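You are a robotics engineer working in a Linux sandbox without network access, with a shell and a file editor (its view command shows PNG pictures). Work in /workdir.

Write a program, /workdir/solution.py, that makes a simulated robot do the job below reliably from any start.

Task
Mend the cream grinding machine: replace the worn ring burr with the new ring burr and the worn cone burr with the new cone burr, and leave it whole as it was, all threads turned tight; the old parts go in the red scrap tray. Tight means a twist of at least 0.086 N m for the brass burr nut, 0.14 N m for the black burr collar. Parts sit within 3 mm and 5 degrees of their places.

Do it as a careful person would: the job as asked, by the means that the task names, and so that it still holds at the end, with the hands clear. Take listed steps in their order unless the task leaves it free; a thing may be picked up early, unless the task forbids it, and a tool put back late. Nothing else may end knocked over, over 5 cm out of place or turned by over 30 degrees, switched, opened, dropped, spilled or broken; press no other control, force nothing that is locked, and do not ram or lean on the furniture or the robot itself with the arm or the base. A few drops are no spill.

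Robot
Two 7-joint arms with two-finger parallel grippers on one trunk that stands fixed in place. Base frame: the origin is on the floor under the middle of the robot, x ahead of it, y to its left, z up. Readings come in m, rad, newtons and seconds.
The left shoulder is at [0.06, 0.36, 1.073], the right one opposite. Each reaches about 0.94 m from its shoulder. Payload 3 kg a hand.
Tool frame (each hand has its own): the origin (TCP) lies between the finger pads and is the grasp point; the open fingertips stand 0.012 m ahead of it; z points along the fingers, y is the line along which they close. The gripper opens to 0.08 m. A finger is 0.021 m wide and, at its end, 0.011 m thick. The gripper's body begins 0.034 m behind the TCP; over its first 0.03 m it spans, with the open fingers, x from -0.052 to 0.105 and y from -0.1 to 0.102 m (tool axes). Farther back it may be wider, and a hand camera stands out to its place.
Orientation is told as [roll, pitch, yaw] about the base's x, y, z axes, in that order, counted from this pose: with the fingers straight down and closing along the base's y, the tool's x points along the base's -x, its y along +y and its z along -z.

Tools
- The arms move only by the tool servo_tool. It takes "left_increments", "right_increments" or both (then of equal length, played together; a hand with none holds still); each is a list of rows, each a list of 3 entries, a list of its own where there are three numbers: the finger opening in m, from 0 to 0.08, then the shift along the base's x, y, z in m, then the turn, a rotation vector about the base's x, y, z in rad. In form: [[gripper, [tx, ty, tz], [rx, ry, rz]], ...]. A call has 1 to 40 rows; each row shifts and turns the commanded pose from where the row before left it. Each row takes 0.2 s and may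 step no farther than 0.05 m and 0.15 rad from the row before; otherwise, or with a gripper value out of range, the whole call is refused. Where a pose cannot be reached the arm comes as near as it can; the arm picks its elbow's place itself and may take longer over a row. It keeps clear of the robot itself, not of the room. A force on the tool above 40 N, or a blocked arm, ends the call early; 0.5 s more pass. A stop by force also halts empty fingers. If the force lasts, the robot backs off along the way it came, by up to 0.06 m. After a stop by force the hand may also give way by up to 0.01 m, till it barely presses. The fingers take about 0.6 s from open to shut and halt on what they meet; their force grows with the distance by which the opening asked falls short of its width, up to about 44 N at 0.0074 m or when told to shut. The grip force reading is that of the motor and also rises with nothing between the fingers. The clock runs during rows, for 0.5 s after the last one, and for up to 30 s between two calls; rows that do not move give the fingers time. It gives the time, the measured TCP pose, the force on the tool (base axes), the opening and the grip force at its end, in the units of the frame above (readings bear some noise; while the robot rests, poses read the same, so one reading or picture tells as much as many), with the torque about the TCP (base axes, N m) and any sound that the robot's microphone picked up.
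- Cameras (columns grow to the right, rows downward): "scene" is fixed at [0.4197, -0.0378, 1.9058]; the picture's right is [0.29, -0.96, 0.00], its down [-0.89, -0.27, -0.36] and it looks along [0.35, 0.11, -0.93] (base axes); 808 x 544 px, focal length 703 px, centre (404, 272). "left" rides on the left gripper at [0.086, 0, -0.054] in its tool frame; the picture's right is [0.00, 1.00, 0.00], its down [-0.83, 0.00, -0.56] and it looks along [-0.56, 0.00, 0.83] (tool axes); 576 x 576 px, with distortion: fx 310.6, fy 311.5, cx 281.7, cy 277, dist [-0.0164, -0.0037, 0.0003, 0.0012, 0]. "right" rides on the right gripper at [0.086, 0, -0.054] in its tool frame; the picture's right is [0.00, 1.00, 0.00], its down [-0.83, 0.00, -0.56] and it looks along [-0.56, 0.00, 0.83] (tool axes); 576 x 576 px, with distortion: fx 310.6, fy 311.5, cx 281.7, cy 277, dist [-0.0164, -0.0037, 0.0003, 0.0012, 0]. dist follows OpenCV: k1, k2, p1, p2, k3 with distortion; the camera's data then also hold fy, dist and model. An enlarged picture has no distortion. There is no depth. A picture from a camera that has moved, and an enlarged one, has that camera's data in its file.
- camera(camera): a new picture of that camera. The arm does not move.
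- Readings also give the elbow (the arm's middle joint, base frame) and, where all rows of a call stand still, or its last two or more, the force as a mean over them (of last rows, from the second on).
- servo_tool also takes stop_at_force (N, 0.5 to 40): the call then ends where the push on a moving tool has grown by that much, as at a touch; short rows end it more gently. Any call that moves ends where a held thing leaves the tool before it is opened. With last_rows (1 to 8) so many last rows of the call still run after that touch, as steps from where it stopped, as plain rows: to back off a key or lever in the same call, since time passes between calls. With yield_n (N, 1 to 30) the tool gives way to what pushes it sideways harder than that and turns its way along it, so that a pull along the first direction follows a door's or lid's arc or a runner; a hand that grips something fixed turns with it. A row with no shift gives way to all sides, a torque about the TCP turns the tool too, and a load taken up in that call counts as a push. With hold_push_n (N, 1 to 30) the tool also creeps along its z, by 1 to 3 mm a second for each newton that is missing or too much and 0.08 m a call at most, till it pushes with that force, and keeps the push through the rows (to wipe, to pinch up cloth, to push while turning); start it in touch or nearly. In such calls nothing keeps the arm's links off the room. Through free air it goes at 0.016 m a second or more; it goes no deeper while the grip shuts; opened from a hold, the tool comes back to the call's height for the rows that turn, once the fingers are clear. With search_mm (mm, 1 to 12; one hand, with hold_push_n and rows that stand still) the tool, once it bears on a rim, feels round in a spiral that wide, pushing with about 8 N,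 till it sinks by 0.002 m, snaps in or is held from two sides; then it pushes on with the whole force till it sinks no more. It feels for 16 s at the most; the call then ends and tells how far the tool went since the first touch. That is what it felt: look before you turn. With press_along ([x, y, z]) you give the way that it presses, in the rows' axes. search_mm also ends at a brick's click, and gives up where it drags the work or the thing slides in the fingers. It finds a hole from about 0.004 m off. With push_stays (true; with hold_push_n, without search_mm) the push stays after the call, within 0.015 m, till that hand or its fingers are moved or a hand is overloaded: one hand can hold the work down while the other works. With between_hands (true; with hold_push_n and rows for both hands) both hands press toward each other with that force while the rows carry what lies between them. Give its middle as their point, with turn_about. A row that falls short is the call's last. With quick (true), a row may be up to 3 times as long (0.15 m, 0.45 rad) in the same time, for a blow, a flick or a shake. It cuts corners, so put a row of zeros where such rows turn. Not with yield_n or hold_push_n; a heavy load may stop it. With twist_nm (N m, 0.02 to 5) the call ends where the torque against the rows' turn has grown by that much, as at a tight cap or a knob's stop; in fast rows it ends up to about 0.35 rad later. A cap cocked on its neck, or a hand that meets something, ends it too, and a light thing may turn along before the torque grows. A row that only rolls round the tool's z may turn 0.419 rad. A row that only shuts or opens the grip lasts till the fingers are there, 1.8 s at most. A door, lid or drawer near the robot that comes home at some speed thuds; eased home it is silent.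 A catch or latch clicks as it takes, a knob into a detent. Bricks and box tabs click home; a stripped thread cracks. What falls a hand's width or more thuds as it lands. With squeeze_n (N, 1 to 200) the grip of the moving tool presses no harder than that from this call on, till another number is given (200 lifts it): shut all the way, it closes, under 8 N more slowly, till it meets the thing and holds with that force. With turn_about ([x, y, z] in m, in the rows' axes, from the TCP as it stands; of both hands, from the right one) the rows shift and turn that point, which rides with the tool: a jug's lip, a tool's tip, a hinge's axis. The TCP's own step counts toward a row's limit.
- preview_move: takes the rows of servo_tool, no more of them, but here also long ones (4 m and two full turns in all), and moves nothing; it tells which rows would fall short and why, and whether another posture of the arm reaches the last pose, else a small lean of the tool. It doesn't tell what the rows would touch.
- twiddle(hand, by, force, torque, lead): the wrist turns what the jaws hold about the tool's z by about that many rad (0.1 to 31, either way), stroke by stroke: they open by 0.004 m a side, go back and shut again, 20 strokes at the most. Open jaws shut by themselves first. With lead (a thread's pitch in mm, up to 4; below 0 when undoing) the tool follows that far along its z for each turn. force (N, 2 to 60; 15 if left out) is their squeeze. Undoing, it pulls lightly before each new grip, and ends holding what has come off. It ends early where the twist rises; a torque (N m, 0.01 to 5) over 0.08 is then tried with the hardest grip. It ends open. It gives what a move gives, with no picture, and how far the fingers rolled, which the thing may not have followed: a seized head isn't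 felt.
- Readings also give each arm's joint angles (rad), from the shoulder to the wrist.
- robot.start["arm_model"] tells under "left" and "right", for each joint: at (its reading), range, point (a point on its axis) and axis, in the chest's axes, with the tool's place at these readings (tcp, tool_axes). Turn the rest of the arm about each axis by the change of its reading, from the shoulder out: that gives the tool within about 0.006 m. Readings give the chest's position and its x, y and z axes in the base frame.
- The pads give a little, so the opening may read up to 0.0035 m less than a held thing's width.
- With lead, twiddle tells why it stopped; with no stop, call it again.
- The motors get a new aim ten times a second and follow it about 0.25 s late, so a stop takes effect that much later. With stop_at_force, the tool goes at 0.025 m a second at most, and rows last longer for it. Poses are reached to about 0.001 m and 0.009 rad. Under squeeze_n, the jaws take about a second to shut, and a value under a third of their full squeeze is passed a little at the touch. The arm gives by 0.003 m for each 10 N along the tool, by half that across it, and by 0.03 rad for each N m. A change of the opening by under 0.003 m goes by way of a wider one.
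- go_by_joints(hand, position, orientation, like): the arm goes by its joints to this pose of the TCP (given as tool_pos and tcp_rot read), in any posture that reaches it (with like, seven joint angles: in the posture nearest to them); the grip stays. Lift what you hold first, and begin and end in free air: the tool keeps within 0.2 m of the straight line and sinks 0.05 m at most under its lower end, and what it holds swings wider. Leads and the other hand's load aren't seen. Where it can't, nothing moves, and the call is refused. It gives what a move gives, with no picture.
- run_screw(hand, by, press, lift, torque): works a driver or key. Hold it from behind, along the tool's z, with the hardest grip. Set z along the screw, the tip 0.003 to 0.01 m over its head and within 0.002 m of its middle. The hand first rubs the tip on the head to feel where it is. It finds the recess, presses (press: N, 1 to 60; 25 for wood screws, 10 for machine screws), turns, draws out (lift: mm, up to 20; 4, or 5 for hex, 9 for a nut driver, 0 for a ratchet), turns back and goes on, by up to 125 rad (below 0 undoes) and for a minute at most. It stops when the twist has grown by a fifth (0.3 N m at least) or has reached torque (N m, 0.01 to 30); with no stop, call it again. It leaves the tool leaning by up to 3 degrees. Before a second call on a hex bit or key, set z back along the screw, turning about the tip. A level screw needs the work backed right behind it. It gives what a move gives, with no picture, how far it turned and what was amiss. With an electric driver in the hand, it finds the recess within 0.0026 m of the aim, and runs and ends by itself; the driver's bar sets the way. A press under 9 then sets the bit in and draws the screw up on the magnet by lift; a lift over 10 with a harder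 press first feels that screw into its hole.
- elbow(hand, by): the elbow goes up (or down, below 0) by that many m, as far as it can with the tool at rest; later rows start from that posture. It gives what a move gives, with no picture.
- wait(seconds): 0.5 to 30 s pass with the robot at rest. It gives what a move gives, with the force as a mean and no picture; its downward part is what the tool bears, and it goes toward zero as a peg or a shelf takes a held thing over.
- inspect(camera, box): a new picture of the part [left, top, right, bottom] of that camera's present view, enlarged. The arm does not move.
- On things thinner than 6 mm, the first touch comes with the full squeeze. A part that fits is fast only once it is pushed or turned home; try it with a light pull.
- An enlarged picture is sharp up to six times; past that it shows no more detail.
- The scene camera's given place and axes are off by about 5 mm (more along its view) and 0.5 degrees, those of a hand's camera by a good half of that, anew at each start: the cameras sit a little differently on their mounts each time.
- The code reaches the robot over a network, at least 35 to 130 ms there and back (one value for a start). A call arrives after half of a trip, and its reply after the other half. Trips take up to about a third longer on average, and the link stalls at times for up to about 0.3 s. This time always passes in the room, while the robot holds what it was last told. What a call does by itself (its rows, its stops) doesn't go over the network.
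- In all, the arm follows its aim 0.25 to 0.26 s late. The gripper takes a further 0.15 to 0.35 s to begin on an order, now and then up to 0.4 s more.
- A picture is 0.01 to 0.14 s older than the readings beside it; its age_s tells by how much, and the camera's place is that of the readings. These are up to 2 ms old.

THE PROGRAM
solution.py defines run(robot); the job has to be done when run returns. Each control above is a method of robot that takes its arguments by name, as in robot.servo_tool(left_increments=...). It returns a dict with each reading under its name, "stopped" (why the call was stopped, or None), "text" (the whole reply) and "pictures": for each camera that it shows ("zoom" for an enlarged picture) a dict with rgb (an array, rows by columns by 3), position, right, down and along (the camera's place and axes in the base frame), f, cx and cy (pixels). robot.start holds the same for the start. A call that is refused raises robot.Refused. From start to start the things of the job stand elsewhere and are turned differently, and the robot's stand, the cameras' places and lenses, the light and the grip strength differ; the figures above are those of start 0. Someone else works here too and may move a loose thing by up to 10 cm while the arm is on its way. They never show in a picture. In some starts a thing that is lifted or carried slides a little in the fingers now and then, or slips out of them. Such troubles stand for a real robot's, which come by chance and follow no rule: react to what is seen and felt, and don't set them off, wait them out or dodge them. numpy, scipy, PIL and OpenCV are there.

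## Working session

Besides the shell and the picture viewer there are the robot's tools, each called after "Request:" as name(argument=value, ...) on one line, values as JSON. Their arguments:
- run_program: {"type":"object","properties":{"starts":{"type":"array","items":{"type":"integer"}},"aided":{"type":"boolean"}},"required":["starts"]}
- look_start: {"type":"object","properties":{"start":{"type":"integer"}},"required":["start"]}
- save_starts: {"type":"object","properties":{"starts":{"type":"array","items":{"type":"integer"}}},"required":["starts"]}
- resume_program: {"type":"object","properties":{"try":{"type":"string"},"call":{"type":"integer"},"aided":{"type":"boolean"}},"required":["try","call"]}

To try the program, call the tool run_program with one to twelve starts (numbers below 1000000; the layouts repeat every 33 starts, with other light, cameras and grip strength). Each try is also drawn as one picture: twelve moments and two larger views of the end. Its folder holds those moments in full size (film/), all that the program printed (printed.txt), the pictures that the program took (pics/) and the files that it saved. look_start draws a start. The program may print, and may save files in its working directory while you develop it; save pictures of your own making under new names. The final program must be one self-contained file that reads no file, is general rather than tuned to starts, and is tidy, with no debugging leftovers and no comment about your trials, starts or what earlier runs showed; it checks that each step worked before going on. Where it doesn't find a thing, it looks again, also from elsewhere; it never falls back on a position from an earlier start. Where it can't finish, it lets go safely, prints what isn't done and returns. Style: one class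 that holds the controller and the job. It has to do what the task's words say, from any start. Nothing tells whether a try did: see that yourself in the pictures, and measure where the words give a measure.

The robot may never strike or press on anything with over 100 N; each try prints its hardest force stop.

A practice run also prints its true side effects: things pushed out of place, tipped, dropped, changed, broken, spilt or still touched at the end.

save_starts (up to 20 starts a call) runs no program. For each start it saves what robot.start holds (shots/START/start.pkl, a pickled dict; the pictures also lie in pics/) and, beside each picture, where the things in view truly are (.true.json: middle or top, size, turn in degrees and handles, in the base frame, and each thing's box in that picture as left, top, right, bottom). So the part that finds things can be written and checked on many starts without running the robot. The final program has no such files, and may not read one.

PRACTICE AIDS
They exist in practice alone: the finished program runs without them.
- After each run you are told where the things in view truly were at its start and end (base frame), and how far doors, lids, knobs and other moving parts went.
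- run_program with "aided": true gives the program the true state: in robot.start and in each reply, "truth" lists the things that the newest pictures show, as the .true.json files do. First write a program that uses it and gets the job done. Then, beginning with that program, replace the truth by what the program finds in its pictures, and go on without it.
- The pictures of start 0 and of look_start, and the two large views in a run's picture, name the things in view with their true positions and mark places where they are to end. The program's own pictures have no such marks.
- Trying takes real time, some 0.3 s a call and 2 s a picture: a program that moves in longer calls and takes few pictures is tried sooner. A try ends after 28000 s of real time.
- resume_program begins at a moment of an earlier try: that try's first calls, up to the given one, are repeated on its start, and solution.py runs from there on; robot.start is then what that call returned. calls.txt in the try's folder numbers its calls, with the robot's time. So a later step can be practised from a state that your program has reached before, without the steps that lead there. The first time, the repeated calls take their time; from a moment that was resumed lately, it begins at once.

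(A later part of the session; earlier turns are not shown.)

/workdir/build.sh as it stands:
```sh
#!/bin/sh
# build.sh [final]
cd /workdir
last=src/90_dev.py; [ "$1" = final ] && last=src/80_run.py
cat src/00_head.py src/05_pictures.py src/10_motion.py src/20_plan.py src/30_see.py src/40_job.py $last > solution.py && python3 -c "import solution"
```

```bash
cd /workdir && cat src/90_dev.py | head -120; cat x24.py | head -80
```

```text
import base64, pickle, json, sys, traceback, builtins, time


class Spy:
    """Development only: logs every call."""
    def __init__(self, robot):
        self.r, self.start, self.Refused, self.job, self.n, self.pics = robot, robot.start, robot.Refused, None, 0, 0
        self.log = open("log.txt", "w")
        self.cpu = time.process_time()

    def say(self, *a):
        self.log.write(" ".join(str(x) for x in a) + "\n")
        self.log.flush()

    def __getattr__(self, method):
        def call(**k):
            spent = time.process_time() - self.cpu
            r = getattr(self.r, method)(**k)
            self.cpu = time.process_time()
            self.n += 1
            job = self.job
            frames = [f for f in traceback.extract_stack()[:-1] if f.name not in ("run", "<module>", "servo", "travel", "<genexpr>", "<listcomp>", "wrapped")]
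            names = [f.name for f in frames]
            where = ">".join(names[names.index("bring") + 1:] if "bring" in names else names[-3:])
            cpu = f" cpu{spent:.1f}" if spent > 1.5 else ""
            if r.get("pictures"):
                job.now.update(r)
                for cam, p in r["pictures"].items():
                    h = k.get("camera")
                    meta = {a: (b.tolist() if hasattr(b, "tolist") else b) for a, b in p.items() if a != "rgb"}
                    rec = dict(k=self.pics, call=self.n, tag=where, hand=h, kind=cam, meta=meta, truth=r.get("truth"),
                               pose=job.measured(h).tolist() if h != "scene" else None, width=job.now.get(str(h) + "_width"),
                               build=list(job.fitted), held=dict(job.held), mount=np.array(job.mount_error[h]).tolist(),
                               machine=None if job.machine is None else job.machine.tolist(), tint=job.board_tint[h].tolist() if h in job.board_tint else None)
                    state = {a: b for a, b in job.__dict__.items() if a not in ("robot", "now", "lens") and not callable(b)}
                    state["lens"] = {c: dict(v, rgb=v["rgb"].shape, edges={}) for c, v in job.lens.items()}
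                    rec["state"] = base64.b64encode(pickle.dumps(state)).decode()
                    with open("index.jsonl", "a") as f:
                        f.write(json.dumps(rec) + "\n")
                    self.pics += 1
                    self.truth = r.get("truth") or []
                    self.say(f"  #{self.n} PIC {self.pics - 1} {h} {cam} {where}{cpu}")
            elif method == "servo_tool":
                h = "left" if "left_increments" in k else "right"
                rows = k[h + "_increments"]
                goal = job.aim[h][:3] + np.sum([x[1] for x in rows], 0)
                opts = {a: b for a, b in k.items() if "increments" not in a}
                extra = [l for l in r["text"].split("\n") if not l.startswith(("time", "left_", "right_", "chest", "left joints", "right joints", "stops so far"))]
                err = np.round((np.array(r[h + "_tool_pos"]) - goal) * 1000, 1).tolist()
                self.say(f"  #{self.n} {r['time']} {where} {h[0]} n{len(rows)} p{r[h + '_tool_pos']} e{err} r{r[h + '_tcp_rot']} F{r.get(h + '_mean force') or r[h + '_ft_force']} T{r[h + '_torque'][2]} E{np.round(r[h + '_elbow'], 2).tolist()} w{r[h + '_width']} g{r[h + '_grasp_force']} {opts or ''} {' | '.join(e[:260] for e in extra)}{cpu}")
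            else:
                h = k["hand"]
                self.say(f"  #{self.n} {r['time']} {method} {k} p{r[h + '_tool_pos']} aim{job.aim[h][:3]} E{job.now[h + '_elbow']} -> {r[h + '_elbow']}", [l for l in r["text"].split("\n") if not l.startswith(("time", "left_", "right_", "chest", "left joints", "right joints", "stops so far"))])
            return r
        return call


STATE = None


def run(robot):
    global print, locate, fit_flat
    spy = Spy(robot)
    if STATE is None:
        job = BurrChange(spy)
    else:
        job = object.__new__(BurrChange)
        job.__dict__.update(pickle.loads(base64.b64decode(STATE)), robot=spy, now=dict(robot.start))
        for v in job.lens.values():
            v["rgb"] = np.zeros(v["rgb"], np.uint8)
    spy.job = job
    np.set_printoptions(precision=4, suppress=True, linewidth=200)

    def print(*a):
        builtins.print(*a)
        spy.say("SAY", *a)
    plain = locate

    def locate(view, pieces, foot, axis, spread, hiding=()):
        found = plain(view, pieces, foot, axis, spread, hiding)
        if sys._getframe(1).f_code.co_name != "<listcomp>" and not (sys._getframe(1).f_code.co_name == "locate_any_way_up" and spread[1] == 0.003):
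            true = [(t["name"], t["centre"], t["foot_top_z"][0], t["tilt"]) for t in getattr(spy, "truth", []) if "foot_top_z" in t and pieces[-1][0] in t["name"] and "lid" not in t["name"] and np.hypot(*(t["centre"][:2] - found[0][:2])) < 0.05]
            spy.say("      locate", [p[0] for p in pieces], spread, "foot", found[0], "moved", np.round((found[0] - foot) * 1000, 1), "lean", round(np.degrees(lean_of(found[1])), 1), "seen", round(found[2], 2), true or "")
        return found

    flat = fit_flat

    def fit_flat(*a):
        found = flat(*a)
        spy.say("      fit_flat", found[0], np.round(found[1:], 3))
        return found

    def trace(name):
        inner = getattr(job, name)

        def wrapped(*a, **k):
            if name in ("bring", "fit", "pick", "drag", "lift_off", "search", "set_down"):
                spy.say("BEGIN", name, *[getattr(x, "__name__", x) for x in a])
            out = inner(*a, **k)
            if name not in ("bring", "fit", "pick", "drag", "lift_off", "set_down"):
                spy.say("    ->", name, [x for x in a if isinstance(x, str)], out, *([job.machine, job.machine_yaw, job.board, job.board_yaw, job.tray, job.tray_yaw, job.loose, job.mount_error] if name == "survey" else [round(job.machine_yaw, 3)] if name == "place_machine" else []))
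            return out
        setattr(job, name, wrapped)
    for name in "bring fit pick drag lift_off search set_down look_at spot_part spot_tray has_colour is_mistaken find_on_machine survey calibrate place_machine".split():
        trace(name)
    try:
        job.run()
    except Exception:
        print(traceback.format_exc())


# practice harness: the fingers open now and then in mid-carry, to exercise the recovery
plain_servo = BurrChange.servo


def servo(self, hand, poses, **options):
    if not hasattr(self, "dice"):
        self.dice = np.random.default_rng(int(self.robot.start["pictures"]["scene"]["rgb"].sum()))
        self.drops = 0
    callers = [f.name for f in traceback.extract_stack()[-4:-1]]
    chance = 0.25 if callers[1:] == ["go", "travel"] and len(poses) > 4 else 0.08 if callers[1:] == ["pick", "travel"] \
        else 0.15 if callers == ["fit", "roll", "travel"] and len(poses) > 4 else 0.0
    if self.held[hand] and self.drops < 4 and self.opening[hand] == 0 and self.now[hand + "_width"] > 0.01 and chance and self.dice.random() < chance:
        k = int(self.dice.integers(1, len(poses)))
        self.drops += 1
        stop = plain_servo(self, hand, poses[:max(k - 2, 1)], **options)
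        if stop:
            return stop
        self.opening[hand] = min(self.now[hand + "_width"] + 0.008, 0.08)
        plain_servo(self, hand, poses[max(k - 2, 1):k + 2])
        self.set_fingers(hand, 0.0)
        self.servo(hand, [self.aim[hand]] * 3)
        print("DROPPED", self.held[hand], self.aim[hand][:3] - self.machine)
        return "the held thing left the tool"
    return plain_servo(self, hand, poses, **options)


BurrChange.servo = servo
```

```bash
cd /workdir && cat src/30_see.py
```

```text
    # ------------------------------------------------------------------ seeing

    def view(self, camera, reply):
        """The picture in a reply. A hand's camera is placed by the reading of that hand."""
        self.now.update(reply)
        picture = dict(reply["pictures"].get("zoom") or reply["pictures"][camera])
        if camera in HANDS:
            picture["position"] = self.lens_at(camera, self.measured(camera))["eye"]
        return dict(prepared(picture, *self.mount_error[camera]), camera=camera)

    def picture(self, camera):
        return self.view(camera, self.robot.camera(camera=camera))

    def lens_at(self, hand, pose):
        """The hand's camera as it stands in this pose."""
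        place, axes = self.mount[hand]
        return dict(self.lens[hand], eye=pose[:3] + tool_axes(pose) @ place,
                    axes=axes @ tool_axes(pose).T)

    def close_up(self, camera, middle, radius):
        """An enlarged picture of a ball round a point, or of what lies nearest to it."""
        lens = self.lens_at(camera, self.measured(camera)) if camera in HANDS else self.lens[camera]
        rows, columns = lens["rgb"].shape[:2]
        pixel = project(lens, middle)
        half = np.clip(lens["f"] * radius / abs((middle - lens["eye"]) @ lens["axes"][2]), 48, 270)
        x, y = np.clip([pixel.real, pixel.imag], half, [columns - half, rows - half])
        box = [int(edge) for edge in (x - half, y - half, x + half, y + half)]
        return self.view(camera, self.robot.inspect(camera=camera, box=box))

    def view_pose(self, hand, point, distance, pitch, yaw, aside=0.0):
        """The pose in which the camera has the point ahead of it, or this angle aside."""
        pose = np.array([0, 0, 0, 0, pitch, yaw], float)
        lens = self.lens_at(hand, pose)
        sight = np.array([np.sin(aside), 0, np.cos(aside)]) @ lens["axes"]
        pose[:3] = point - lens["eye"] - distance * sight
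        return pose

    def in_sight(self, eye, point, without=(), margin=0.0):
        """Whether nothing stands between the eye and a point, or within the margin of that line."""
        way = point + (eye - point) * np.linspace(0, 0.8, 50)[:, None]
        return clearance(way, self.obstacles(without)).min() > margin

    def look_over(self, hand, point, distance):
        """Take the hand to where it has a free view of the point. False if it can't."""
        ahead = self.azimuth(hand, point)
        poses = np.array([self.view_pose(hand, point, distance, pitch, ahead + yaw)
                          for yaw in (0, -0.9, 0.9, -1.7, 1.7, sum(YAW_RANGE[hand]) * 2)
                          for pitch in (0.3, 0.0, 0.55)])
        fit = (self.reach(hand, poses) > 0.005) & (self.room(hand, poses, 0.08) > 0.03)
        for pose in poses[fit]:
            if self.in_sight(self.lens_at(hand, pose)["eye"], raised(point, 0.03)):
                self.opening[hand] = 0.08
                return self.go(hand, pose)
        return False

    def find_machine(self):
        """Get a first idea of where the machine stands."""
        stack = stack_of(("collar", "hopper"))
        for attempt, level in enumerate((0.75, 0.75, 0.72, 0.78)):
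            ahead = np.array([0.72, 0, level])
            sightings = [(*sweep(self.picture(camera), stack, ahead, (0.25, 0.45)), camera)
                         for camera in self.lens]
            for _, foot, camera in sorted(sightings, key=lambda sighting: -sighting[0]):
                view = self.close_up(camera, raised(foot, 0.16), 0.09)
                foot, _, seen = locate(view, stack, foot, UP, (0.005, 0.008, 0.001))
                if seen > 0.6:
                    self.machine = foot
                    return
            for hand, side in zip(HANDS, (1, -1)):
                aside, yaw = side * (0.2 + 0.02 * attempt), -side * 0.25 * (attempt + 1)
                self.travel(hand, np.array([0.58, aside, 1.22, 0, 0, yaw]), settle=2)
        raise RuntimeError("the machine is nowhere to be seen")

    def calibration_poses(self, hand, point, count):
        """Poses from which a look at the point tells most about the camera's mount."""
        poses = np.array([self.view_pose(hand, point, *view) for view in itertools.product(
            (0.17, 0.25), (-0.3, 0.0, 0.4), self.azimuth(hand, point) + np.linspace(-1.8, 1.8, 7),
            (-0.3, 0.0, 0.3))])
        poses = poses[(self.reach(hand, poses) > 0.01) & (self.room(hand, poses, 0.08) > 0.025)]
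        gains = []
        for pose in poses:
            lens = self.lens_at(hand, pose)
            seen = lens["axes"] @ (point - lens["eye"])
            slope = np.hstack([lens["axes"], np.eye(3), 2 * np.cross(np.eye(3), seen)])
            slope *= np.array([[1.0], [1.0], [0.15]]) / seen[2]
            gains.append(slope.T @ slope)
        known, chosen = np.eye(9) * 0.02, []
        for _ in range(count):
            k = int(np.argmin([np.trace(np.linalg.inv(known + gain)) for gain in gains]))
            known, gains[k] = known + gains[k], 0 * gains[k]
            chosen.append(poses[k])
        return chosen

    def calibrate(self, hand):
        """Look at the hopper from many sides. Puts the camera right; gives the machine's foot."""
        stack = stack_of(("collar", "hopper"))
        foot, sightings = self.machine, []
        poses = self.calibration_poses(hand, raised(foot, 0.18), 10)
        overview = self.view_pose(hand, raised(foot, 0.17), 0.3, 0.0, self.azimuth(hand, foot))
        for pose in [overview, *sorted(poses[:6], key=lambda pose: pose[5]), *poses[6:]]:
            if pose is not overview:
                pose[:3] += foot - self.machine
            self.go(hand, self.within_reach(hand, pose))
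            doubt = 0.005 if sightings else 0.01
            view = self.close_up(hand, raised(foot, 0.17), 0.06 + 2.5 * doubt)
            found, _, seen = locate(view, stack, foot, UP, (doubt, doubt, 0.0001))
            if seen > 0.6:
                foot, _, _ = locate(view, stack, found, UP, (0.003, 0.003, 0.0001))
                sightings.append((view, raised(foot, 0.17)))
            if len(sightings) == 7:
                middle, *self.mount_error[hand] = mount_error(sightings)
                return raised(middle, -0.17)
        raise RuntimeError(f"the {hand} camera does not make out the machine")

    def look_round(self, yaws):
        """See from both sides which of these ways the machine faces. Gives the pictures."""
        views = []
        for hand, side in (("right", -1), ("left", 1)):
            pose = self.view_pose(hand, self.machine + [0.02, 0.17 * side, 0], 0.4, 0.3, 0.0)
            self.go(hand, self.within_reach(hand, pose))
            views.append(self.picture(hand))
        body = np.vstack([rectangle(0.049, 0.049, 0.111), rectangle(0.07, 0.0525, 0.012, -0.018)])
        _, yaw, seen = fit_flat(views, body, self.machine, (0, 0), yaws)
        if seen > 0.35:
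            self.machine_yaw = yaw
        return views

    def survey(self):
        """Find the machine, the board, the tray and the new burrs."""
        self.find_machine()
        for hand, side in zip(HANDS, (1, -1)):
            x, _, z = self.shoulder[hand] + (0.54, 0, 0.2)
            self.rest[hand] = np.array([x, self.machine[1] + 0.33 * side, z, 0, 0, 0])
        feet = []
        for hand in HANDS:
            feet.append(self.calibrate(hand))
            self.machine = np.mean(feet, 0)
        if not self.fitters():
            raise RuntimeError("the machine is out of reach")
        views = self.look_round(np.radians(range(-180, 180, 4)))
        self.board, self.board_yaw, seen = fit_flat(
            views, rectangle(*BOARD_HALF, 0.0), self.machine, (0.08, 0.12),
            self.machine_yaw + np.linspace(-0.1, 0.1, 9))
        if seen < 0.5:
            raise RuntimeError("the board cannot be made out")
        for view in views:
            pixels = project(view, self.on_board(lattice((0.12, 0.3, 0.0), 0.01)))
            colours = sample(view["rgb"], pixels[in_picture(view, pixels)])[0]
            self.board_tint[view["camera"]] = np.median(tint(colours), 0)
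        if not any(self.spot_tray(view) for view in views):
            self.take_stock()
        for name in ("new ring", "new cone"):
            self.search(name)

    def take_stock(self):
        """See anew where the machine, the tray and the loose parts are."""
        self.place_machine(self.fitters()[-1], thorough=True)
        if not any(self.spot_tray(self.picture(hand)) for hand in self.viewpoints(self.tray)):
            raise RuntimeError("the scrap tray is nowhere to be seen")
        for name, (foot, _) in list(self.loose.items()):
            self.search(name, foot)

    def spot_tray(self, view):
        """Look for the red tray in a picture. True if it is there."""
        red = (tint(view["rgb"]) - self.board_tint[view["camera"]])[..., 1] > 0.45
        _, _, sizes, middles = cv2.connectedComponentsWithStats(red.astype(np.uint8))
        for k in 1 + np.argsort(-sizes[1:, cv2.CC_STAT_AREA])[:2]:
            guess = raised(on_level(view, complex(*middles[k]), self.machine[2] + 0.015), -0.015)
            rim = rectangle(*np.array(TRAY_HALF) - 0.0015, TRAY_HEIGHT)
            yaws = np.radians(range(-90, 90, 4))
            middle, yaw, seen = fit_flat([view], rim, guess, (0.03, 0.03), yaws)
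            if seen > 0.45:
                self.tray, self.tray_yaw = middle, yaw
                return True
        return False

    def likeness(self, view, name):
        """For each pixel, how like the part's its colour is."""
        mean, spread = TINTS[name.split()[0]]
        apart = (tint(view["rgb"]) - self.board_tint[view["camera"]] - mean) / spread
        return np.exp(-0.5 * np.sum(apart ** 2, -1)).astype(np.float32)

    def has_colour(self, view, name, foot, axis):
        """Whether the picture has the part's colour where it would show the part."""
        mask = covered(view, surface(name, foot, axis))
        return mask.any() and self.likeness(view, name)[mask].mean() > 0.08

    def is_mistaken(self, view, name, foot, axis):
        """Whether a part can't be here: it would be in the machine, or hide edges that show."""
        if clearance(surface(name, foot, axis), self.machine_boxes()).min() < -0.004:
            return True
        if np.linalg.norm(foot - raised(self.machine, 0.13)) > 0.06:
            return False
        pieces, turn = BARE_MACHINE + stack_of(self.fitted), standing(axis)
        base = locate(view, pieces, self.machine, UP, (0.001, 0.0003, 0.0001))[0]
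        marks = placed_outline(view, pieces, base, UP)
        hidden = marks[is_hidden((marks[:, 0] - foot) @ turn, (view["eye"] - foot) @ turn,
                                 [(kind_of(name), 0.0)])]
        return len(hidden) > 20 and share_seen(view, hidden, 3.0) > 0.55

    def look_at(self, hand, name, foot, axis, doubt):
        """Look closely for a loose part near this place. True if it is there."""
        shape, kind = shape_of(name), kind_of(name)
        piece, middle = [(kind, 0.0)], middle_of(name, foot, axis)
        view = self.close_up(hand, middle, size_of(name) + 3 * doubt)
        found = locate(view, piece, foot, axis, (doubt, 0.002, 0.05))
        expected = np.linalg.norm(found[0] - foot) < 0.003 and name in self.loose
        if found[2] < 0.8 and self.has_colour(view, name, foot, axis):
            other = locate_any_way_up(view, kind, middle, doubt)
            if other[2] > max(found[2] + 0.08, 0.65) and self.has_colour(view, name, *other[:2]):
                found = other
        if found[2] < (0.45 if expected else 0.65) or not self.has_colour(view, name, *found[:2]) \
                or self.is_mistaken(view, name, *found[:2]):
            return False
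        if is_reversed(view, kind, *found[:2], axis):
            found = locate(view, piece, found[0] + found[1] * shape["height"], -found[1],
                           (0.002, 0.002, 0.09))
        foot, axis, seen = found
        level = resting(name, np.r_[foot[:2], self.ground(foot)], axis)
        if abs(axis[2]) > 0.96 and abs(foot[2] - level[0][2]) < 0.005:
            settled = locate(view, piece, *level, (0.002, 0.0005, 0.001))
            if abs(axis[2]) > 0.995 or settled[2] > seen - 0.05:
                foot, axis = settled[0], level[1]
        self.loose[name] = (foot, axis)
        return True

    def spot_part(self, hand, name):
        """Look for a loose part anywhere in the hand's view. True if it is there."""
        shape = shape_of(name)
        view = self.picture(hand)
        halves = np.array(BOARD_HALF) + (0.12, 0.2)
        spots = self.on_board(lattice((*halves, 0.0), 0.002))
        spots[:, 2] = self.ground(spots)
        if "hopper" in self.loose and self.loose["hopper"][1][2] > 0.99:  # it may lie on the lid
            lid, hopper = self.loose["hopper"][0], SHAPES["hopper"]
            over = np.linalg.norm((spots - lid)[:, :2], axis=1) < hopper["radius"]
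            spots[over, 2] = lid[2] + hopper["height"]
        pixels = project(view, raised(spots, shape["height"] / 2))
        rows = 2 * int(halves[0] / 0.002) + 1
        chart = sample(self.likeness(view, name), pixels.reshape(rows, -1))
        hollow = [other for other in self.loose if shape_of(other).get("bore", 0) > shape["radius"]]
        others = self.obstacles(without=(name, *hollow)) + self.surroundings()
        ranked = []
        for k, score in blobs(chart, shape["radius"] / 0.002)[:25]:
            middle = raised(spots[k], shape["height"] / 2)
            if clearance(middle, others) > 0.004 \
                    and self.in_sight(view["eye"], middle, (name, *hollow)) \
                    and all(np.linalg.norm(middle - place) > 0.04 for place in self.dead_ends):
                marks = placed_outline(view, [(kind_of(name), 0.0)], spots[k], UP)
                shifts = lattice((0.009, 0.009, 0.0), 0.0015)
                fit = match(view, marks, shifts, 1.2)
                ranked.append((score + fit.max(), spots[k] + 0.5 * shifts[np.argmax(fit)]))
        ranked.sort(key=lambda pair: -pair[0])
        return any(self.look_at(hand, name, foot, UP, 0.006) for _, foot in ranked[:3])

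    def viewpoints(self, near=None):
        """Take a hand to one good view after another, and give that hand each time."""
        looks = [] if near is None else [(near, 0.3)]
        looks += [(self.on_board((x, y, 0)), distance) for x, y, distance in (
            (0, 0.17, 0.38), (0, -0.17, 0.38), (0.1, 0, 0.3), (-0.14, 0, 0.3), (0.08, 0.1, 0.26),
            (-0.05, 0.1, 0.26), (0, -0.1, 0.26), (0, 0.36, 0.32), (0, -0.36, 0.32))]
        for point, distance in looks:
            for hand in sorted(HANDS, key=lambda h: np.linalg.norm(self.shoulder[h] - point)):
                if self.look_over(hand, point, distance):
                    yield hand
                    break

    def search(self, name, near=None):
        """Look everywhere for a part, first where it was last."""
        last = self.loose.pop(name, None)
        for hand in self.viewpoints(near):
            if (last and self.look_at(hand, name, *last, 0.004)) or self.spot_part(hand, name):
                return
            last = None
        raise RuntimeError(f"the {name} is nowhere to be seen within reach")

    def look_at_machine(self, hand, name, doubt=0.0015, aside=0.0):
        """A close picture of the machine's top, from over a part that is or may be on it."""
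        shape = shape_of(name)
        top = shape["seat"] + shape["height"]
        pose = np.r_[raised(self.machine, max(top, 0.15) + 0.035 + 4 * doubt), 0, 0,
                     self.azimuth(hand, self.machine) + aside]
        self.set_fingers(hand, 0.08)
        self.go(hand, self.within_reach(hand, pose))
        half = (max(top, 0.165) - 0.112) / 2
        return self.close_up(hand, raised(self.machine, 0.112 + half), half + 0.02 + 3 * doubt)

    def place_machine(self, hand, thorough=False):
        """Measure the machine's place anew, and which way it faces if it has moved."""
        pieces = stack_of(self.fitted[3:]) or BARE_MACHINE + stack_of(self.fitted)
        before = self.machine
        for doubt, aside in ((0.0015, 0.0), (0.005, 0.8), (0.035, -0.8), (0.0015, 0.4)):
            view = self.look_at_machine(hand, (self.fitted or ["cone"])[-1], doubt, aside)
            foot, _, seen = locate(view, pieces, self.machine, UP, (doubt, 0.0003, 0.0001))
            if seen > 0.6:
                self.machine = np.r_[foot[:2], self.machine[2]]
                if doubt < 0.01:
                    break
        else:
            print("the machine is hard to make out")
        if thorough or np.linalg.norm(self.machine - before) > 0.002:
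            self.look_round(self.machine_yaw + np.radians(range(-48, 49, 4)))

    def find_on_machine(self, hand, name, secured=False):
        """Look whether a part is on the machine. If it is home and was secured, it is fitted."""
        shape, piece = shape_of(name), [(kind_of(name), 0.0)]
        view = self.look_at_machine(hand, name)
        home = raised(self.machine, shape["seat"])
        sightings = []
        for lift in np.arange(0, shape["clear"] - shape["seat"], 0.008):
            below = [(kind, seat - shape["seat"] - lift)
                     for kind, seat in BARE_MACHINE + stack_of(self.fitted)]
            found = locate(view, piece, raised(home, lift), UP,
                           (0.002, 0.003, 0.09) if lift else (0.001, 0.002, 0.04), below)
            if found[2] > 0.58 and found[0][2] > home[2] - 0.003 \
                    and (found[2] > 0.8 or self.has_colour(view, name, *found[:2])) \
                    and not self.is_mistaken(view, name, *found[:2]):
                sightings.append(found)
                if found[2] > 0.8:
                    break
        self.perched.pop(name, None)
        if not sightings:
            return self.look_at(hand, name, raised(self.machine, 0.115), UP, 0.018)
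        foot, axis, _ = max(sightings, key=lambda found: found[2])
        if secured and np.linalg.norm(foot - home) < 0.002 and lean_of(axis) < 0.06:
            self.fitted.append(name)
        else:
            self.perched[name] = foot
        return True

    def look_in_hand(self, hand):
        """Measure how the held part sits in the fingers. Gives its foot and its axis."""
        name = self.held[hand]
        shape, piece = shape_of(name), [(kind_of(name), 0.0)]
        pose = self.measured(hand)
        axes = tool_axes(pose)
        foot, axis = pose[:3] + axes @ self.in_hand[hand][0], axes @ self.in_hand[hand][1]
        middle = raised(middle_of(name, foot, axis), -0.1 * shape["height"])
        view = self.close_up(hand, middle, 1.2 * size_of(name) + 0.008)
        found = locate(view, piece, foot, axis, (0.002, 0.003, 0.05))
        for slid in np.array([0.0, 0.15, 0.3, 0.45]) * shape["height"]:
            if found[2] < 0.78:
                other = locate(view, piece, raised(foot, -slid), axis, (0.003, 0.003, 0.13))
                found = max(found, other, key=lambda each: each[2])
        if found[2] > 0.55:
            foot, axis, _ = found
            self.in_hand[hand] = ((foot - pose[:3]) @ axes, axis @ axes)
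        return foot, axis
```

```bash
cd /workdir && sh build.sh && tail -3 solution.py
```

```text
        job.run()
    except Exception:
        print(traceback.format_exc())
```

Request:
run_program(starts=[363,364,365,369,371,375,378,381,384,387,390,395])

```text
start 363: the program ran to its end; ended at 841 s after 500 calls; force stops 0; side effects: none; picture: runs/030_start363/film.png
truly, at the start (base frame, m): new cone burr middle [0.655, 0.193, 0.764], turned -126.0 degrees; new ring burr middle [0.823, 0.285, 0.764], turned -32.0 degrees; bean hopper middle [0.763, 0.06, 0.923], turned -90.0 degrees; black burr collar middle [0.763, 0.06, 0.885], turned -90.0 degrees; walnut hopper lid middle [0.763, 0.06, 0.955], turned -90.0 degrees; scrap top [0.858, -0.185, 0.756], turned -90.0 degrees
truly, at the end (base frame, m): bean hopper middle [0.762, 0.06, 0.923], turned -90.0 degrees; black burr collar middle [0.763, 0.06, 0.885], turned 111.0 degrees; walnut hopper lid middle [0.762, 0.06, 0.955], turned -90.0 degrees; worn ring burr middle [0.852, -0.225, 0.768], turned -119.0 degrees; worn cone burr middle [0.857, -0.166, 0.768], turned -132.0 degrees; scrap top [0.858, -0.185, 0.756], turned -90.0 degrees
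the nut holds against a twist of 0.11 N m or more
the collar holds against a twist of 0.17 N m or more
the machine is mended

start 364: the program ran to its end; ended at 812 s after 459 calls; force stops 0; side effects: none; picture: runs/030_start364/film.png
truly, at the start (base frame, m): new cone burr middle [0.568, 0.128, 0.759], turned -32.0 degrees; new ring burr middle [0.727, 0.151, 0.764], turned -79.0 degrees; bean hopper middle [0.713, 0.01, 0.923], turned -90.0 degrees; black burr collar middle [0.713, 0.01, 0.885], turned -90.0 degrees; walnut hopper lid middle [0.713, 0.01, 0.955], turned -90.0 degrees; scrap top [0.808, -0.235, 0.756], turned -90.0 degrees; cream grinding machine middle [0.695, 0.009, 0.826], turned -90.0 degrees
truly, at the end (base frame, m): bean hopper middle [0.713, 0.01, 0.923], turned -91.0 degrees; black burr collar middle [0.713, 0.01, 0.885], turned 114.0 degrees; walnut hopper lid middle [0.713, 0.01, 0.955], turned -91.0 degrees; worn ring burr middle [0.806, -0.271, 0.768], turned 152.0 degrees; worn cone burr middle [0.805, -0.207, 0.768], turned -36.0 degrees; scrap top [0.808, -0.235, 0.756], turned -90.0 degrees
the nut holds against a twist of 0.11 N m or more
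the collar holds against a twist of 0.17 N m or more
the machine is mended

start 365: the program ran to its end; ended at 878 s after 540 calls; force stops 0; side effects: none; picture: runs/030_start365/film.png
truly, at the start (base frame, m): new cone burr middle [0.649, 0.266, 0.764], turned -123.0 degrees; new ring burr middle [0.756, 0.156, 0.764], turned 102.0 degrees; bean hopper middle [0.763, 0.06, 0.923], turned -90.0 degrees; black burr collar middle [0.763, 0.06, 0.885], turned -90.0 degrees; walnut hopper lid middle [0.763, 0.06, 0.955], turned -90.0 degrees; scrap top [0.858, -0.185, 0.756], turned -90.0 degrees; cream grinding machine middle [0.745, 0.059, 0.826], turned -90.0 degrees
truly, at the end (base frame, m): bean hopper middle [0.763, 0.06, 0.923], turned -89.0 degrees; black burr collar middle [0.763, 0.06, 0.885], turned 114.0 degrees; walnut hopper lid middle [0.763, 0.06, 0.955], turned -89.0 degrees; worn ring burr middle [0.856, -0.229, 0.768], turned -106.0 degrees; worn cone burr middle [0.852, -0.158, 0.768], turned -173.0 degrees; scrap top [0.858, -0.185, 0.756], turned -90.0 degrees
the nut holds against a twist of 0.11 N m or more
the collar holds against a twist of 0.17 N m or more
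the machine is mended

start 369: the program ran to its end; ended at 875 s after 515 calls; force stops 0; side effects: none; picture: runs/030_start369/film.png
truly, at the start (base frame, m): new cone burr middle [0.833, 0.067, 0.764], turned 75.0 degrees; new ring burr middle [0.732, 0.213, 0.764], turned -129.0 degrees; bean hopper middle [0.763, -0.04, 0.923], turned -90.0 degrees; black burr collar middle [0.763, -0.04, 0.885], turned -90.0 degrees; walnut hopper lid middle [0.763, -0.04, 0.955], turned -90.0 degrees; scrap top [0.858, -0.285, 0.756], turned -90.0 degrees
truly, at the end (base frame, m): bean hopper middle [0.763, -0.04, 0.923], turned -90.0 degrees; black burr collar middle [0.763, -0.04, 0.885], turned 114.0 degrees; walnut hopper lid middle [0.763, -0.04, 0.955], turned -90.0 degrees; worn ring burr middle [0.858, -0.326, 0.768], turned -40.0 degrees; worn cone burr middle [0.841, -0.258, 0.768], turned -118.0 degrees; scrap top [0.858, -0.285, 0.756], turned -90.0 degrees
the nut holds against a twist of 0.11 N m or more
the collar holds against a twist of 0.17 N m or more
the machine is mended

start 371: the program ran to its end; ended at 874 s after 506 calls; force stops 0; side effects: none; picture: runs/030_start371/film.png
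truly, at the start (base frame, m): new cone burr middle [0.606, 0.157, 0.764], turned -78.0 degrees; new ring burr middle [0.662, 0.211, 0.764], turned -3.0 degrees; bean hopper middle [0.713, 0.01, 0.923], turned -90.0 degrees; black burr collar middle [0.713, 0.01, 0.885], turned -90.0 degrees; walnut hopper lid middle [0.713, 0.01, 0.955], turned -90.0 degrees; scrap top [0.808, -0.235, 0.756], turned -90.0 degrees; cream grinding machine middle [0.695, 0.01, 0.826], turned -90.0 degrees; red scrap tray middle [0.808, -0.235, 0.765], turned -90.0 degrees
truly, at the end (base frame, m): bean hopper middle [0.713, 0.009, 0.923], turned -90.0 degrees; black burr collar middle [0.714, 0.01, 0.885], turned 112.0 degrees; walnut hopper lid middle [0.713, 0.009, 0.955], turned -90.0 degrees; worn ring burr middle [0.809, -0.273, 0.768], turned 155.0 degrees; worn cone burr middle [0.806, -0.21, 0.768], turned -38.0 degrees; scrap top [0.808, -0.235, 0.756], turned -90.0 degrees
the nut holds against a twist of 0.11 N m or more
the collar holds against a twist of 0.17 N m or more
the machine is mended

start 375: the program ran to its end; ended at 802 s after 464 calls; force stops 0; side effects: none; picture: runs/030_start375/film.png
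truly, at the start (base frame, m): new cone burr middle [0.668, 0.245, 0.764], turned -105.0 degrees; new ring burr middle [0.568, 0.239, 0.76], turned 64.0 degrees; bean hopper middle [0.713, 0.06, 0.923], turned -90.0 degrees; black burr collar middle [0.713, 0.06, 0.885], turned -90.0 degrees; walnut hopper lid middle [0.713, 0.06, 0.955], turned -90.0 degrees; scrap top [0.808, -0.185, 0.756], turned -90.0 degrees; cream grinding machine middle [0.695, 0.059, 0.826], turned -90.0 degrees
truly, at the end (base frame, m): bean hopper middle [0.713, 0.06, 0.923], turned -91.0 degrees; black burr collar middle [0.713, 0.06, 0.885], turned 114.0 degrees; walnut hopper lid middle [0.713, 0.06, 0.955], turned -91.0 degrees; worn ring burr middle [0.809, -0.149, 0.768], turned -37.0 degrees; worn cone burr middle [0.81, -0.213, 0.768], turned -39.0 degrees; scrap top [0.808, -0.185, 0.756], turned -90.0 degrees
the nut holds against a twist of 0.11 N m or more
the collar holds against a twist of 0.17 N m or more
the machine is mended

start 378: the program ran to its end; ended at 826 s after 467 calls; force stops 0; side effects: none; picture: runs/030_start378/film.png
truly, at the start (base frame, m): new cone burr middle [0.688, -0.08, 0.764], turned -74.0 degrees; new ring burr middle [0.647, 0.165, 0.764], turned -131.0 degrees; bean hopper middle [0.713, 0.01, 0.923], turned -90.0 degrees; black burr collar middle [0.713, 0.01, 0.885], turned -90.0 degrees; walnut hopper lid middle [0.713, 0.01, 0.955], turned -90.0 degrees; scrap top [0.808, -0.235, 0.756], turned -90.0 degrees; cream grinding machine middle [0.695, 0.009, 0.826], turned -90.0 degrees
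truly, at the end (base frame, m): bean hopper middle [0.713, 0.01, 0.923], turned -90.0 degrees; black burr collar middle [0.713, 0.01, 0.885], turned 113.0 degrees; walnut hopper lid middle [0.713, 0.01, 0.955], turned -90.0 degrees; worn ring burr middle [0.807, -0.271, 0.768], turned 152.0 degrees; worn cone burr middle [0.807, -0.209, 0.768], turned -37.0 degrees; scrap top [0.808, -0.235, 0.756], turned -90.0 degrees
the nut holds against a twist of 0.11 N m or more
the collar holds against a twist of 0.17 N m or more
the machine is mended

start 381: the program ran to its end; ended at 777 s after 436 calls; force stops 0; side effects: none; picture: runs/030_start381/film.png
truly, at the start (base frame, m): new cone burr middle [0.76, 0.257, 0.764], turned 20.0 degrees; new ring burr middle [0.721, 0.153, 0.764], turned 50.0 degrees; bean hopper middle [0.763, 0.01, 0.923], turned -90.0 degrees; black burr collar middle [0.763, 0.01, 0.885], turned -90.0 degrees; walnut hopper lid middle [0.763, 0.01, 0.955], turned -90.0 degrees; scrap top [0.858, -0.235, 0.756], turned -90.0 degrees
truly, at the end (base frame, m): bean hopper middle [0.763, 0.011, 0.923], turned -90.0 degrees; black burr collar middle [0.763, 0.01, 0.885], turned 113.0 degrees; walnut hopper lid middle [0.763, 0.011, 0.955], turned -90.0 degrees; worn ring burr middle [0.856, -0.273, 0.768], turned -48.0 degrees; worn cone burr middle [0.839, -0.209, 0.768], turned -118.0 degrees; scrap top [0.858, -0.235, 0.756], turned -90.0 degrees
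the nut holds against a twist of 0.11 N m or more
the collar holds against a twist of 0.17 N m or more
the machine is mended

start 384: the program ran to its end; ended at 1279 s after 572 calls; force stops 0; side effects: none; picture: runs/030_start384/film.png
truly, at the start (base frame, m): new cone burr middle [0.587, 0.06, 0.764], turned -82.0 degrees; new ring burr middle [0.819, 0.008, 0.764], turned -33.0 degrees; bean hopper middle [0.713, 0.01, 0.923], turned -90.0 degrees; black burr collar middle [0.713, 0.01, 0.885], turned -90.0 degrees; walnut hopper lid middle [0.713, 0.01, 0.955], turned -90.0 degrees; scrap top [0.808, -0.235, 0.756], turned -90.0 degrees
truly, at the end (base frame, m): new cone burr middle [0.713, 0.01, 0.879], turned -79.0 degrees; new ring burr middle [0.82, 0.008, 0.764], turned -33.0 degrees; bean hopper middle [0.65, -0.157, 0.783], turned -84.0 degrees; brass burr nut middle [0.713, 0.01, 0.899], turned -168.0 degrees; black burr collar middle [0.625, 0.177, 0.771], turned -57.0 degrees; walnut hopper lid middle [0.65, -0.157, 0.815], turned -84.0 degrees; worn ring burr middle [0.808, -0.271, 0.768], turned 153.0 degrees; worn cone burr middle [0.808, -0.208, 0.768], turned -36.0 degrees; scrap top [0.808, -0.235, 0.756], turned -90.0 degrees
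the nut holds against a twist of 0.11 N m or more
neither hand can get at the new ring where it seems to be
stopped: the new ring is nowhere to be seen within reach
not done: the new ring to the machine, the collar to the machine, the hopper to the machine

start 387: the program ran to its end; ended at 762 s after 445 calls; force stops 0; side effects: none; picture: runs/030_start387/film.png
truly, at the start (base frame, m): new cone burr middle [0.795, 0.235, 0.764], turned 171.0 degrees; new ring burr middle [0.673, 0.168, 0.764], turned 54.0 degrees; bean hopper middle [0.763, 0.01, 0.923], turned -90.0 degrees; black burr collar middle [0.763, 0.01, 0.885], turned -90.0 degrees; walnut hopper lid middle [0.763, 0.01, 0.955], turned -90.0 degrees; scrap top [0.858, -0.235, 0.756], turned -90.0 degrees
truly, at the end (base frame, m): bean hopper middle [0.763, 0.01, 0.923], turned -91.0 degrees; black burr collar middle [0.763, 0.01, 0.885], turned 113.0 degrees; walnut hopper lid middle [0.763, 0.01, 0.955], turned -91.0 degrees; worn ring burr middle [0.862, -0.273, 0.768], turned -40.0 degrees; worn cone burr middle [0.84, -0.209, 0.768], turned -118.0 degrees; scrap top [0.858, -0.235, 0.756], turned -90.0 degrees
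the nut holds against a twist of 0.11 N m or more
the collar holds against a twist of 0.17 N m or more
the machine is mended

start 390: the program ran to its end; ended at 808 s after 455 calls; force stops 0; side effects: none; picture: runs/030_start390/film.png
truly, at the start (base frame, m): new cone burr middle [0.665, 0.114, 0.764], turned 45.0 degrees; new ring burr middle [0.636, 0.254, 0.764], turned -81.0 degrees; bean hopper middle [0.713, 0.01, 0.923], turned -90.0 degrees; black burr collar middle [0.713, 0.01, 0.885], turned -90.0 degrees; walnut hopper lid middle [0.713, 0.01, 0.955], turned -90.0 degrees; scrap top [0.808, -0.235, 0.756], turned -90.0 degrees
truly, at the end (base frame, m): bean hopper middle [0.713, 0.01, 0.923], turned -90.0 degrees; black burr collar middle [0.713, 0.01, 0.885], turned 114.0 degrees; walnut hopper lid middle [0.713, 0.01, 0.955], turned -90.0 degrees; worn ring burr middle [0.809, -0.272, 0.768], turned 152.0 degrees; worn cone burr middle [0.807, -0.208, 0.768], turned -36.0 degrees; scrap top [0.808, -0.235, 0.756], turned -90.0 degrees
the nut holds against a twist of 0.11 N m or more
the collar holds against a twist of 0.17 N m or more
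the machine is mended

start 395: the program ran to its end; ended at 944 s after 563 calls; force stops 0; side effects: none; picture: runs/030_start395/film.png
truly, at the start (base frame, m): new cone burr middle [0.806, 0.061, 0.764], turned 150.0 degrees; new ring burr middle [0.799, 0.177, 0.764], turned -113.0 degrees; bean hopper middle [0.763, -0.04, 0.923], turned -90.0 degrees; black burr collar middle [0.763, -0.04, 0.885], turned -90.0 degrees; walnut hopper lid middle [0.763, -0.04, 0.955], turned -90.0 degrees; scrap top [0.858, -0.285, 0.756], turned -90.0 degrees
truly, at the end (base frame, m): bean hopper middle [0.763, -0.04, 0.923], turned -91.0 degrees; black burr collar middle [0.763, -0.04, 0.885], turned 111.0 degrees; walnut hopper lid middle [0.763, -0.04, 0.955], turned -91.0 degrees; worn ring burr middle [0.858, -0.323, 0.768], turned -41.0 degrees; worn cone burr middle [0.841, -0.26, 0.768], turned -119.0 degrees; scrap top [0.858, -0.285, 0.756], turned -90.0 degrees
the nut holds against a twist of 0.11 N m or more
the collar holds against a twist of 0.17 N m or more
the machine is mended
```

```bash
cd /workdir && grep -n "new ring\|SAY" runs/030_start384/log.txt | cut -c1-330 | head -50; grep -c leant runs/030_*/log.txt; grep -c "arm was blocked" runs/030_*/log.txt | tr '\n' ' '; cat mkres.py; cat plantest.py | head -60
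```

```text
77:BEGIN search new ring
82:    -> has_colour ['new ring'] True
84:    -> look_at ['left', 'new ring'] False
87:    -> has_colour ['new ring'] True
89:    -> look_at ['left', 'new ring'] False
92:    -> has_colour ['new ring'] True
94:    -> look_at ['left', 'new ring'] False
95:    -> spot_part ['left', 'new ring'] False
101:    -> has_colour ['new ring'] True
103:    -> look_at ['right', 'new ring'] False
106:    -> has_colour ['new ring'] True
108:    -> look_at ['right', 'new ring'] False
111:    -> has_colour ['new ring'] True
113:    -> look_at ['right', 'new ring'] False
114:    -> spot_part ['right', 'new ring'] False
120:    -> has_colour ['new ring'] True
122:    -> look_at ['left', 'new ring'] False
125:    -> has_colour ['new ring'] True
127:    -> look_at ['left', 'new ring'] False
130:    -> has_colour ['new ring'] True
132:    -> look_at ['left', 'new ring'] False
133:    -> spot_part ['left', 'new ring'] False
138:    -> has_colour ['new ring'] True
140:    -> look_at ['left', 'new ring'] False
143:    -> has_colour ['new ring'] True
145:    -> look_at ['left', 'new ring'] False
148:    -> has_colour ['new ring'] True
150:    -> look_at ['left', 'new ring'] False
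151:    -> spot_part ['left', 'new ring'] False
157:    -> has_colour ['new ring'] True
158:    -> is_mistaken ['new ring'] False
160:    -> look_at ['right', 'new ring'] True
161:    -> spot_part ['right', 'new ring'] True
162:    -> search ['new ring'] None
175:    -> survey [] None [0.7132 0.0099 0.7519] 0.0 [0.7332 0.0099 0.7519] 0.0 [ 0.8078 -0.2347  0.7519] -6.245004513516506e-17 {'new ring': (array([0.8192, 0.0078, 0.7517]), array([0., 0., 1.])), 'new cone': (array([0.5868, 0.0598, 0.7519]), array([0., 0., 1.]))} {'scene': (array([0., 0., 0.]), array([0., 0., 0.])), 'right': [
557:SAY the nut holds against a twist of 0.11 N m or more
568:BEGIN bring new ring machine
575:BEGIN drag left new ring wall_pose
580:    -> has_colour ['new ring'] True
581:    -> is_mistaken ['new ring'] False
583:    -> look_at ['left', 'new ring'] True
588:    -> has_colour ['new ring'] True
589:    -> is_mistaken ['new ring'] False
591:    -> look_at ['left', 'new ring'] True
595:    -> has_colour ['new ring'] True
596:    -> is_mistaken ['new ring'] False
598:    -> look_at ['left', 'new ring'] True
606:    -> has_colour ['new ring'] True
607:    -> is_mistaken ['new ring'] False
609:    -> look_at ['left', 'new ring'] True
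runs/030_start363/log.txt:0
runs/030_start364/log.txt:0
runs/030_start365/log.txt:0
runs/030_start369/log.txt:0
runs/030_start371/log.txt:0
runs/030_start375/log.txt:0
runs/030_start378/log.txt:0
runs/030_start381/log.txt:0
runs/030_start384/log.txt:0
runs/030_start387/log.txt:0
runs/030_start390/log.txt:0
runs/030_start395/log.txt:0
runs/030_start363/log.txt:0 runs/030_start364/log.txt:0 runs/030_start365/log.txt:0 runs/030_start369/log.txt:0 runs/030_start371/log.txt:0 runs/030_start375/log.txt:0 runs/030_start378/log.txt:0 runs/030_start381/log.txt:0 runs/030_start384/log.txt:0 runs/030_start387/log.txt:0 runs/030_start390/log.txt:0 runs/030_start395/log.txt:0 # mkres.py run pic tailfile : dev build that begins with the state of a picture
import sys, idx, subprocess
subprocess.run(['sh','build.sh'])
r=idx.load('runs/'+sys.argv[1])[int(sys.argv[2])]
s=open('solution.py').read().replace('STATE = None\n','STATE = %r\n'%r['state'])
open('solution.py','w').write(s+open(sys.argv[3]).read())
import pickle, json, time, sys, numpy as np, solution as S
np.set_printoptions(precision=3,suppress=True,linewidth=200)
class R: Refused=Exception
TRUE = {"hopper": "bean hopper", "collar": "black burr collar", "new ring": "new ring burr", "new cone": "new cone burr"}
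def setup(i):
    r=R(); r.start=pickle.load(open(f'shots/{i}/start.pkl','rb'))
    T={}
    for c in ['scene','left','right']:
        for t in json.load(open(f'shots/{i}/pics/000_{c}.true.json'))['things']: T[t['name']]=t
    j=S.BurrChange(r)
    foot=lambda n: np.r_[T[TRUE[n]]['centre'][:2],T[TRUE[n]]['foot_top_z'][0]]
    j.machine=foot('collar')-0.114*S.UP; j.tray=np.array(T['scrap']['top'])-0.004*S.UP
    j.board=j.machine+(0.02,0,0)
    for n in('new ring','new cone'):
        t=T[TRUE[n]]
        if t['tilt']>3:
            a=np.radians(t['tilt']); axis=np.array([-np.sin(a),0,np.cos(a)])
            j.loose[n]=(np.array(t['centre'])-0.012*axis,axis)
        else: j.loose[n]=(foot(n),S.UP)
    return j
def hold(j,h,n):
    j.held[h]=n; j.in_hand[h]=(np.array([0,0,S.shape_of(n)['grip']]),np.array([0,0,-1.]))
if __name__=='__main__':
  for i in (map(int,sys.argv[1:]) if len(sys.argv)>1 else range(33)):
    j=setup(i)
    t0=time.time(); out=[]
    f=j.fitters(); h=f[-1]
    for n in reversed(S.OLD_BUILD):
        j.fitted.remove(n); hold(j,h,n)
        if n.startswith('worn'):
            if h!='right':
                p=j.free_spot(h,n,['right']); out.append(('stage',(p-np.r_[j.machine,0,0,0])[[0,1,5]].round(2).tolist()))
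            hold(j,'right',n)
            p=j.tray_pose('right',n); ref=j.tray
        else: p=j.free_spot(h,n,f); ref=j.machine
        if p is None: out.append((n,None)); continue
        j.loose[n]=(np.r_[p[:2],j.ground(p[:3])],S.UP); out.append((n,(p-np.r_[ref,0,0,0])[[0,1,3,4,5]].round(3).tolist()))
    o2=[]
    for n in S.NEW_BUILD:
        o={hh:j.pick_pose(hh,n) for hh in S.HANDS}
        o2.append((n,{k[0]:(round(float(v[0]),3),v[1][3:5].round(1).tolist()) for k,v in o.items() if v}))
        if not any(o[hh] for hh in f) and any(o.values()):
            hh=[k for k in o if o[k]][0]; hold(j,hh,n); p=j.free_spot(hh,n,f)
            j.loose[n]=(np.r_[p[:2],j.ground(p[:3])],S.UP)
            o={hh:j.pick_pose(hh,n) for hh in f}
            o2.append(('over',(p[:2]-j.machine[:2]).round(2).tolist(),{k[0]:(round(float(v[0]),3),v[1][3:5].round(1).tolist()) for k,v in o.items() if v}))
        j.loose.pop(n); j.fitted.append(n)
    print(i,j.machine[:2],f,f'{time.time()-t0:.1f}s',[o for o in out if o[0].startswith(("worn","stage")) or o[1] is None],'\n     ',[o for o in o2 if o[0] in('new cone','new ring','over') or not o[1]],flush=True)
```

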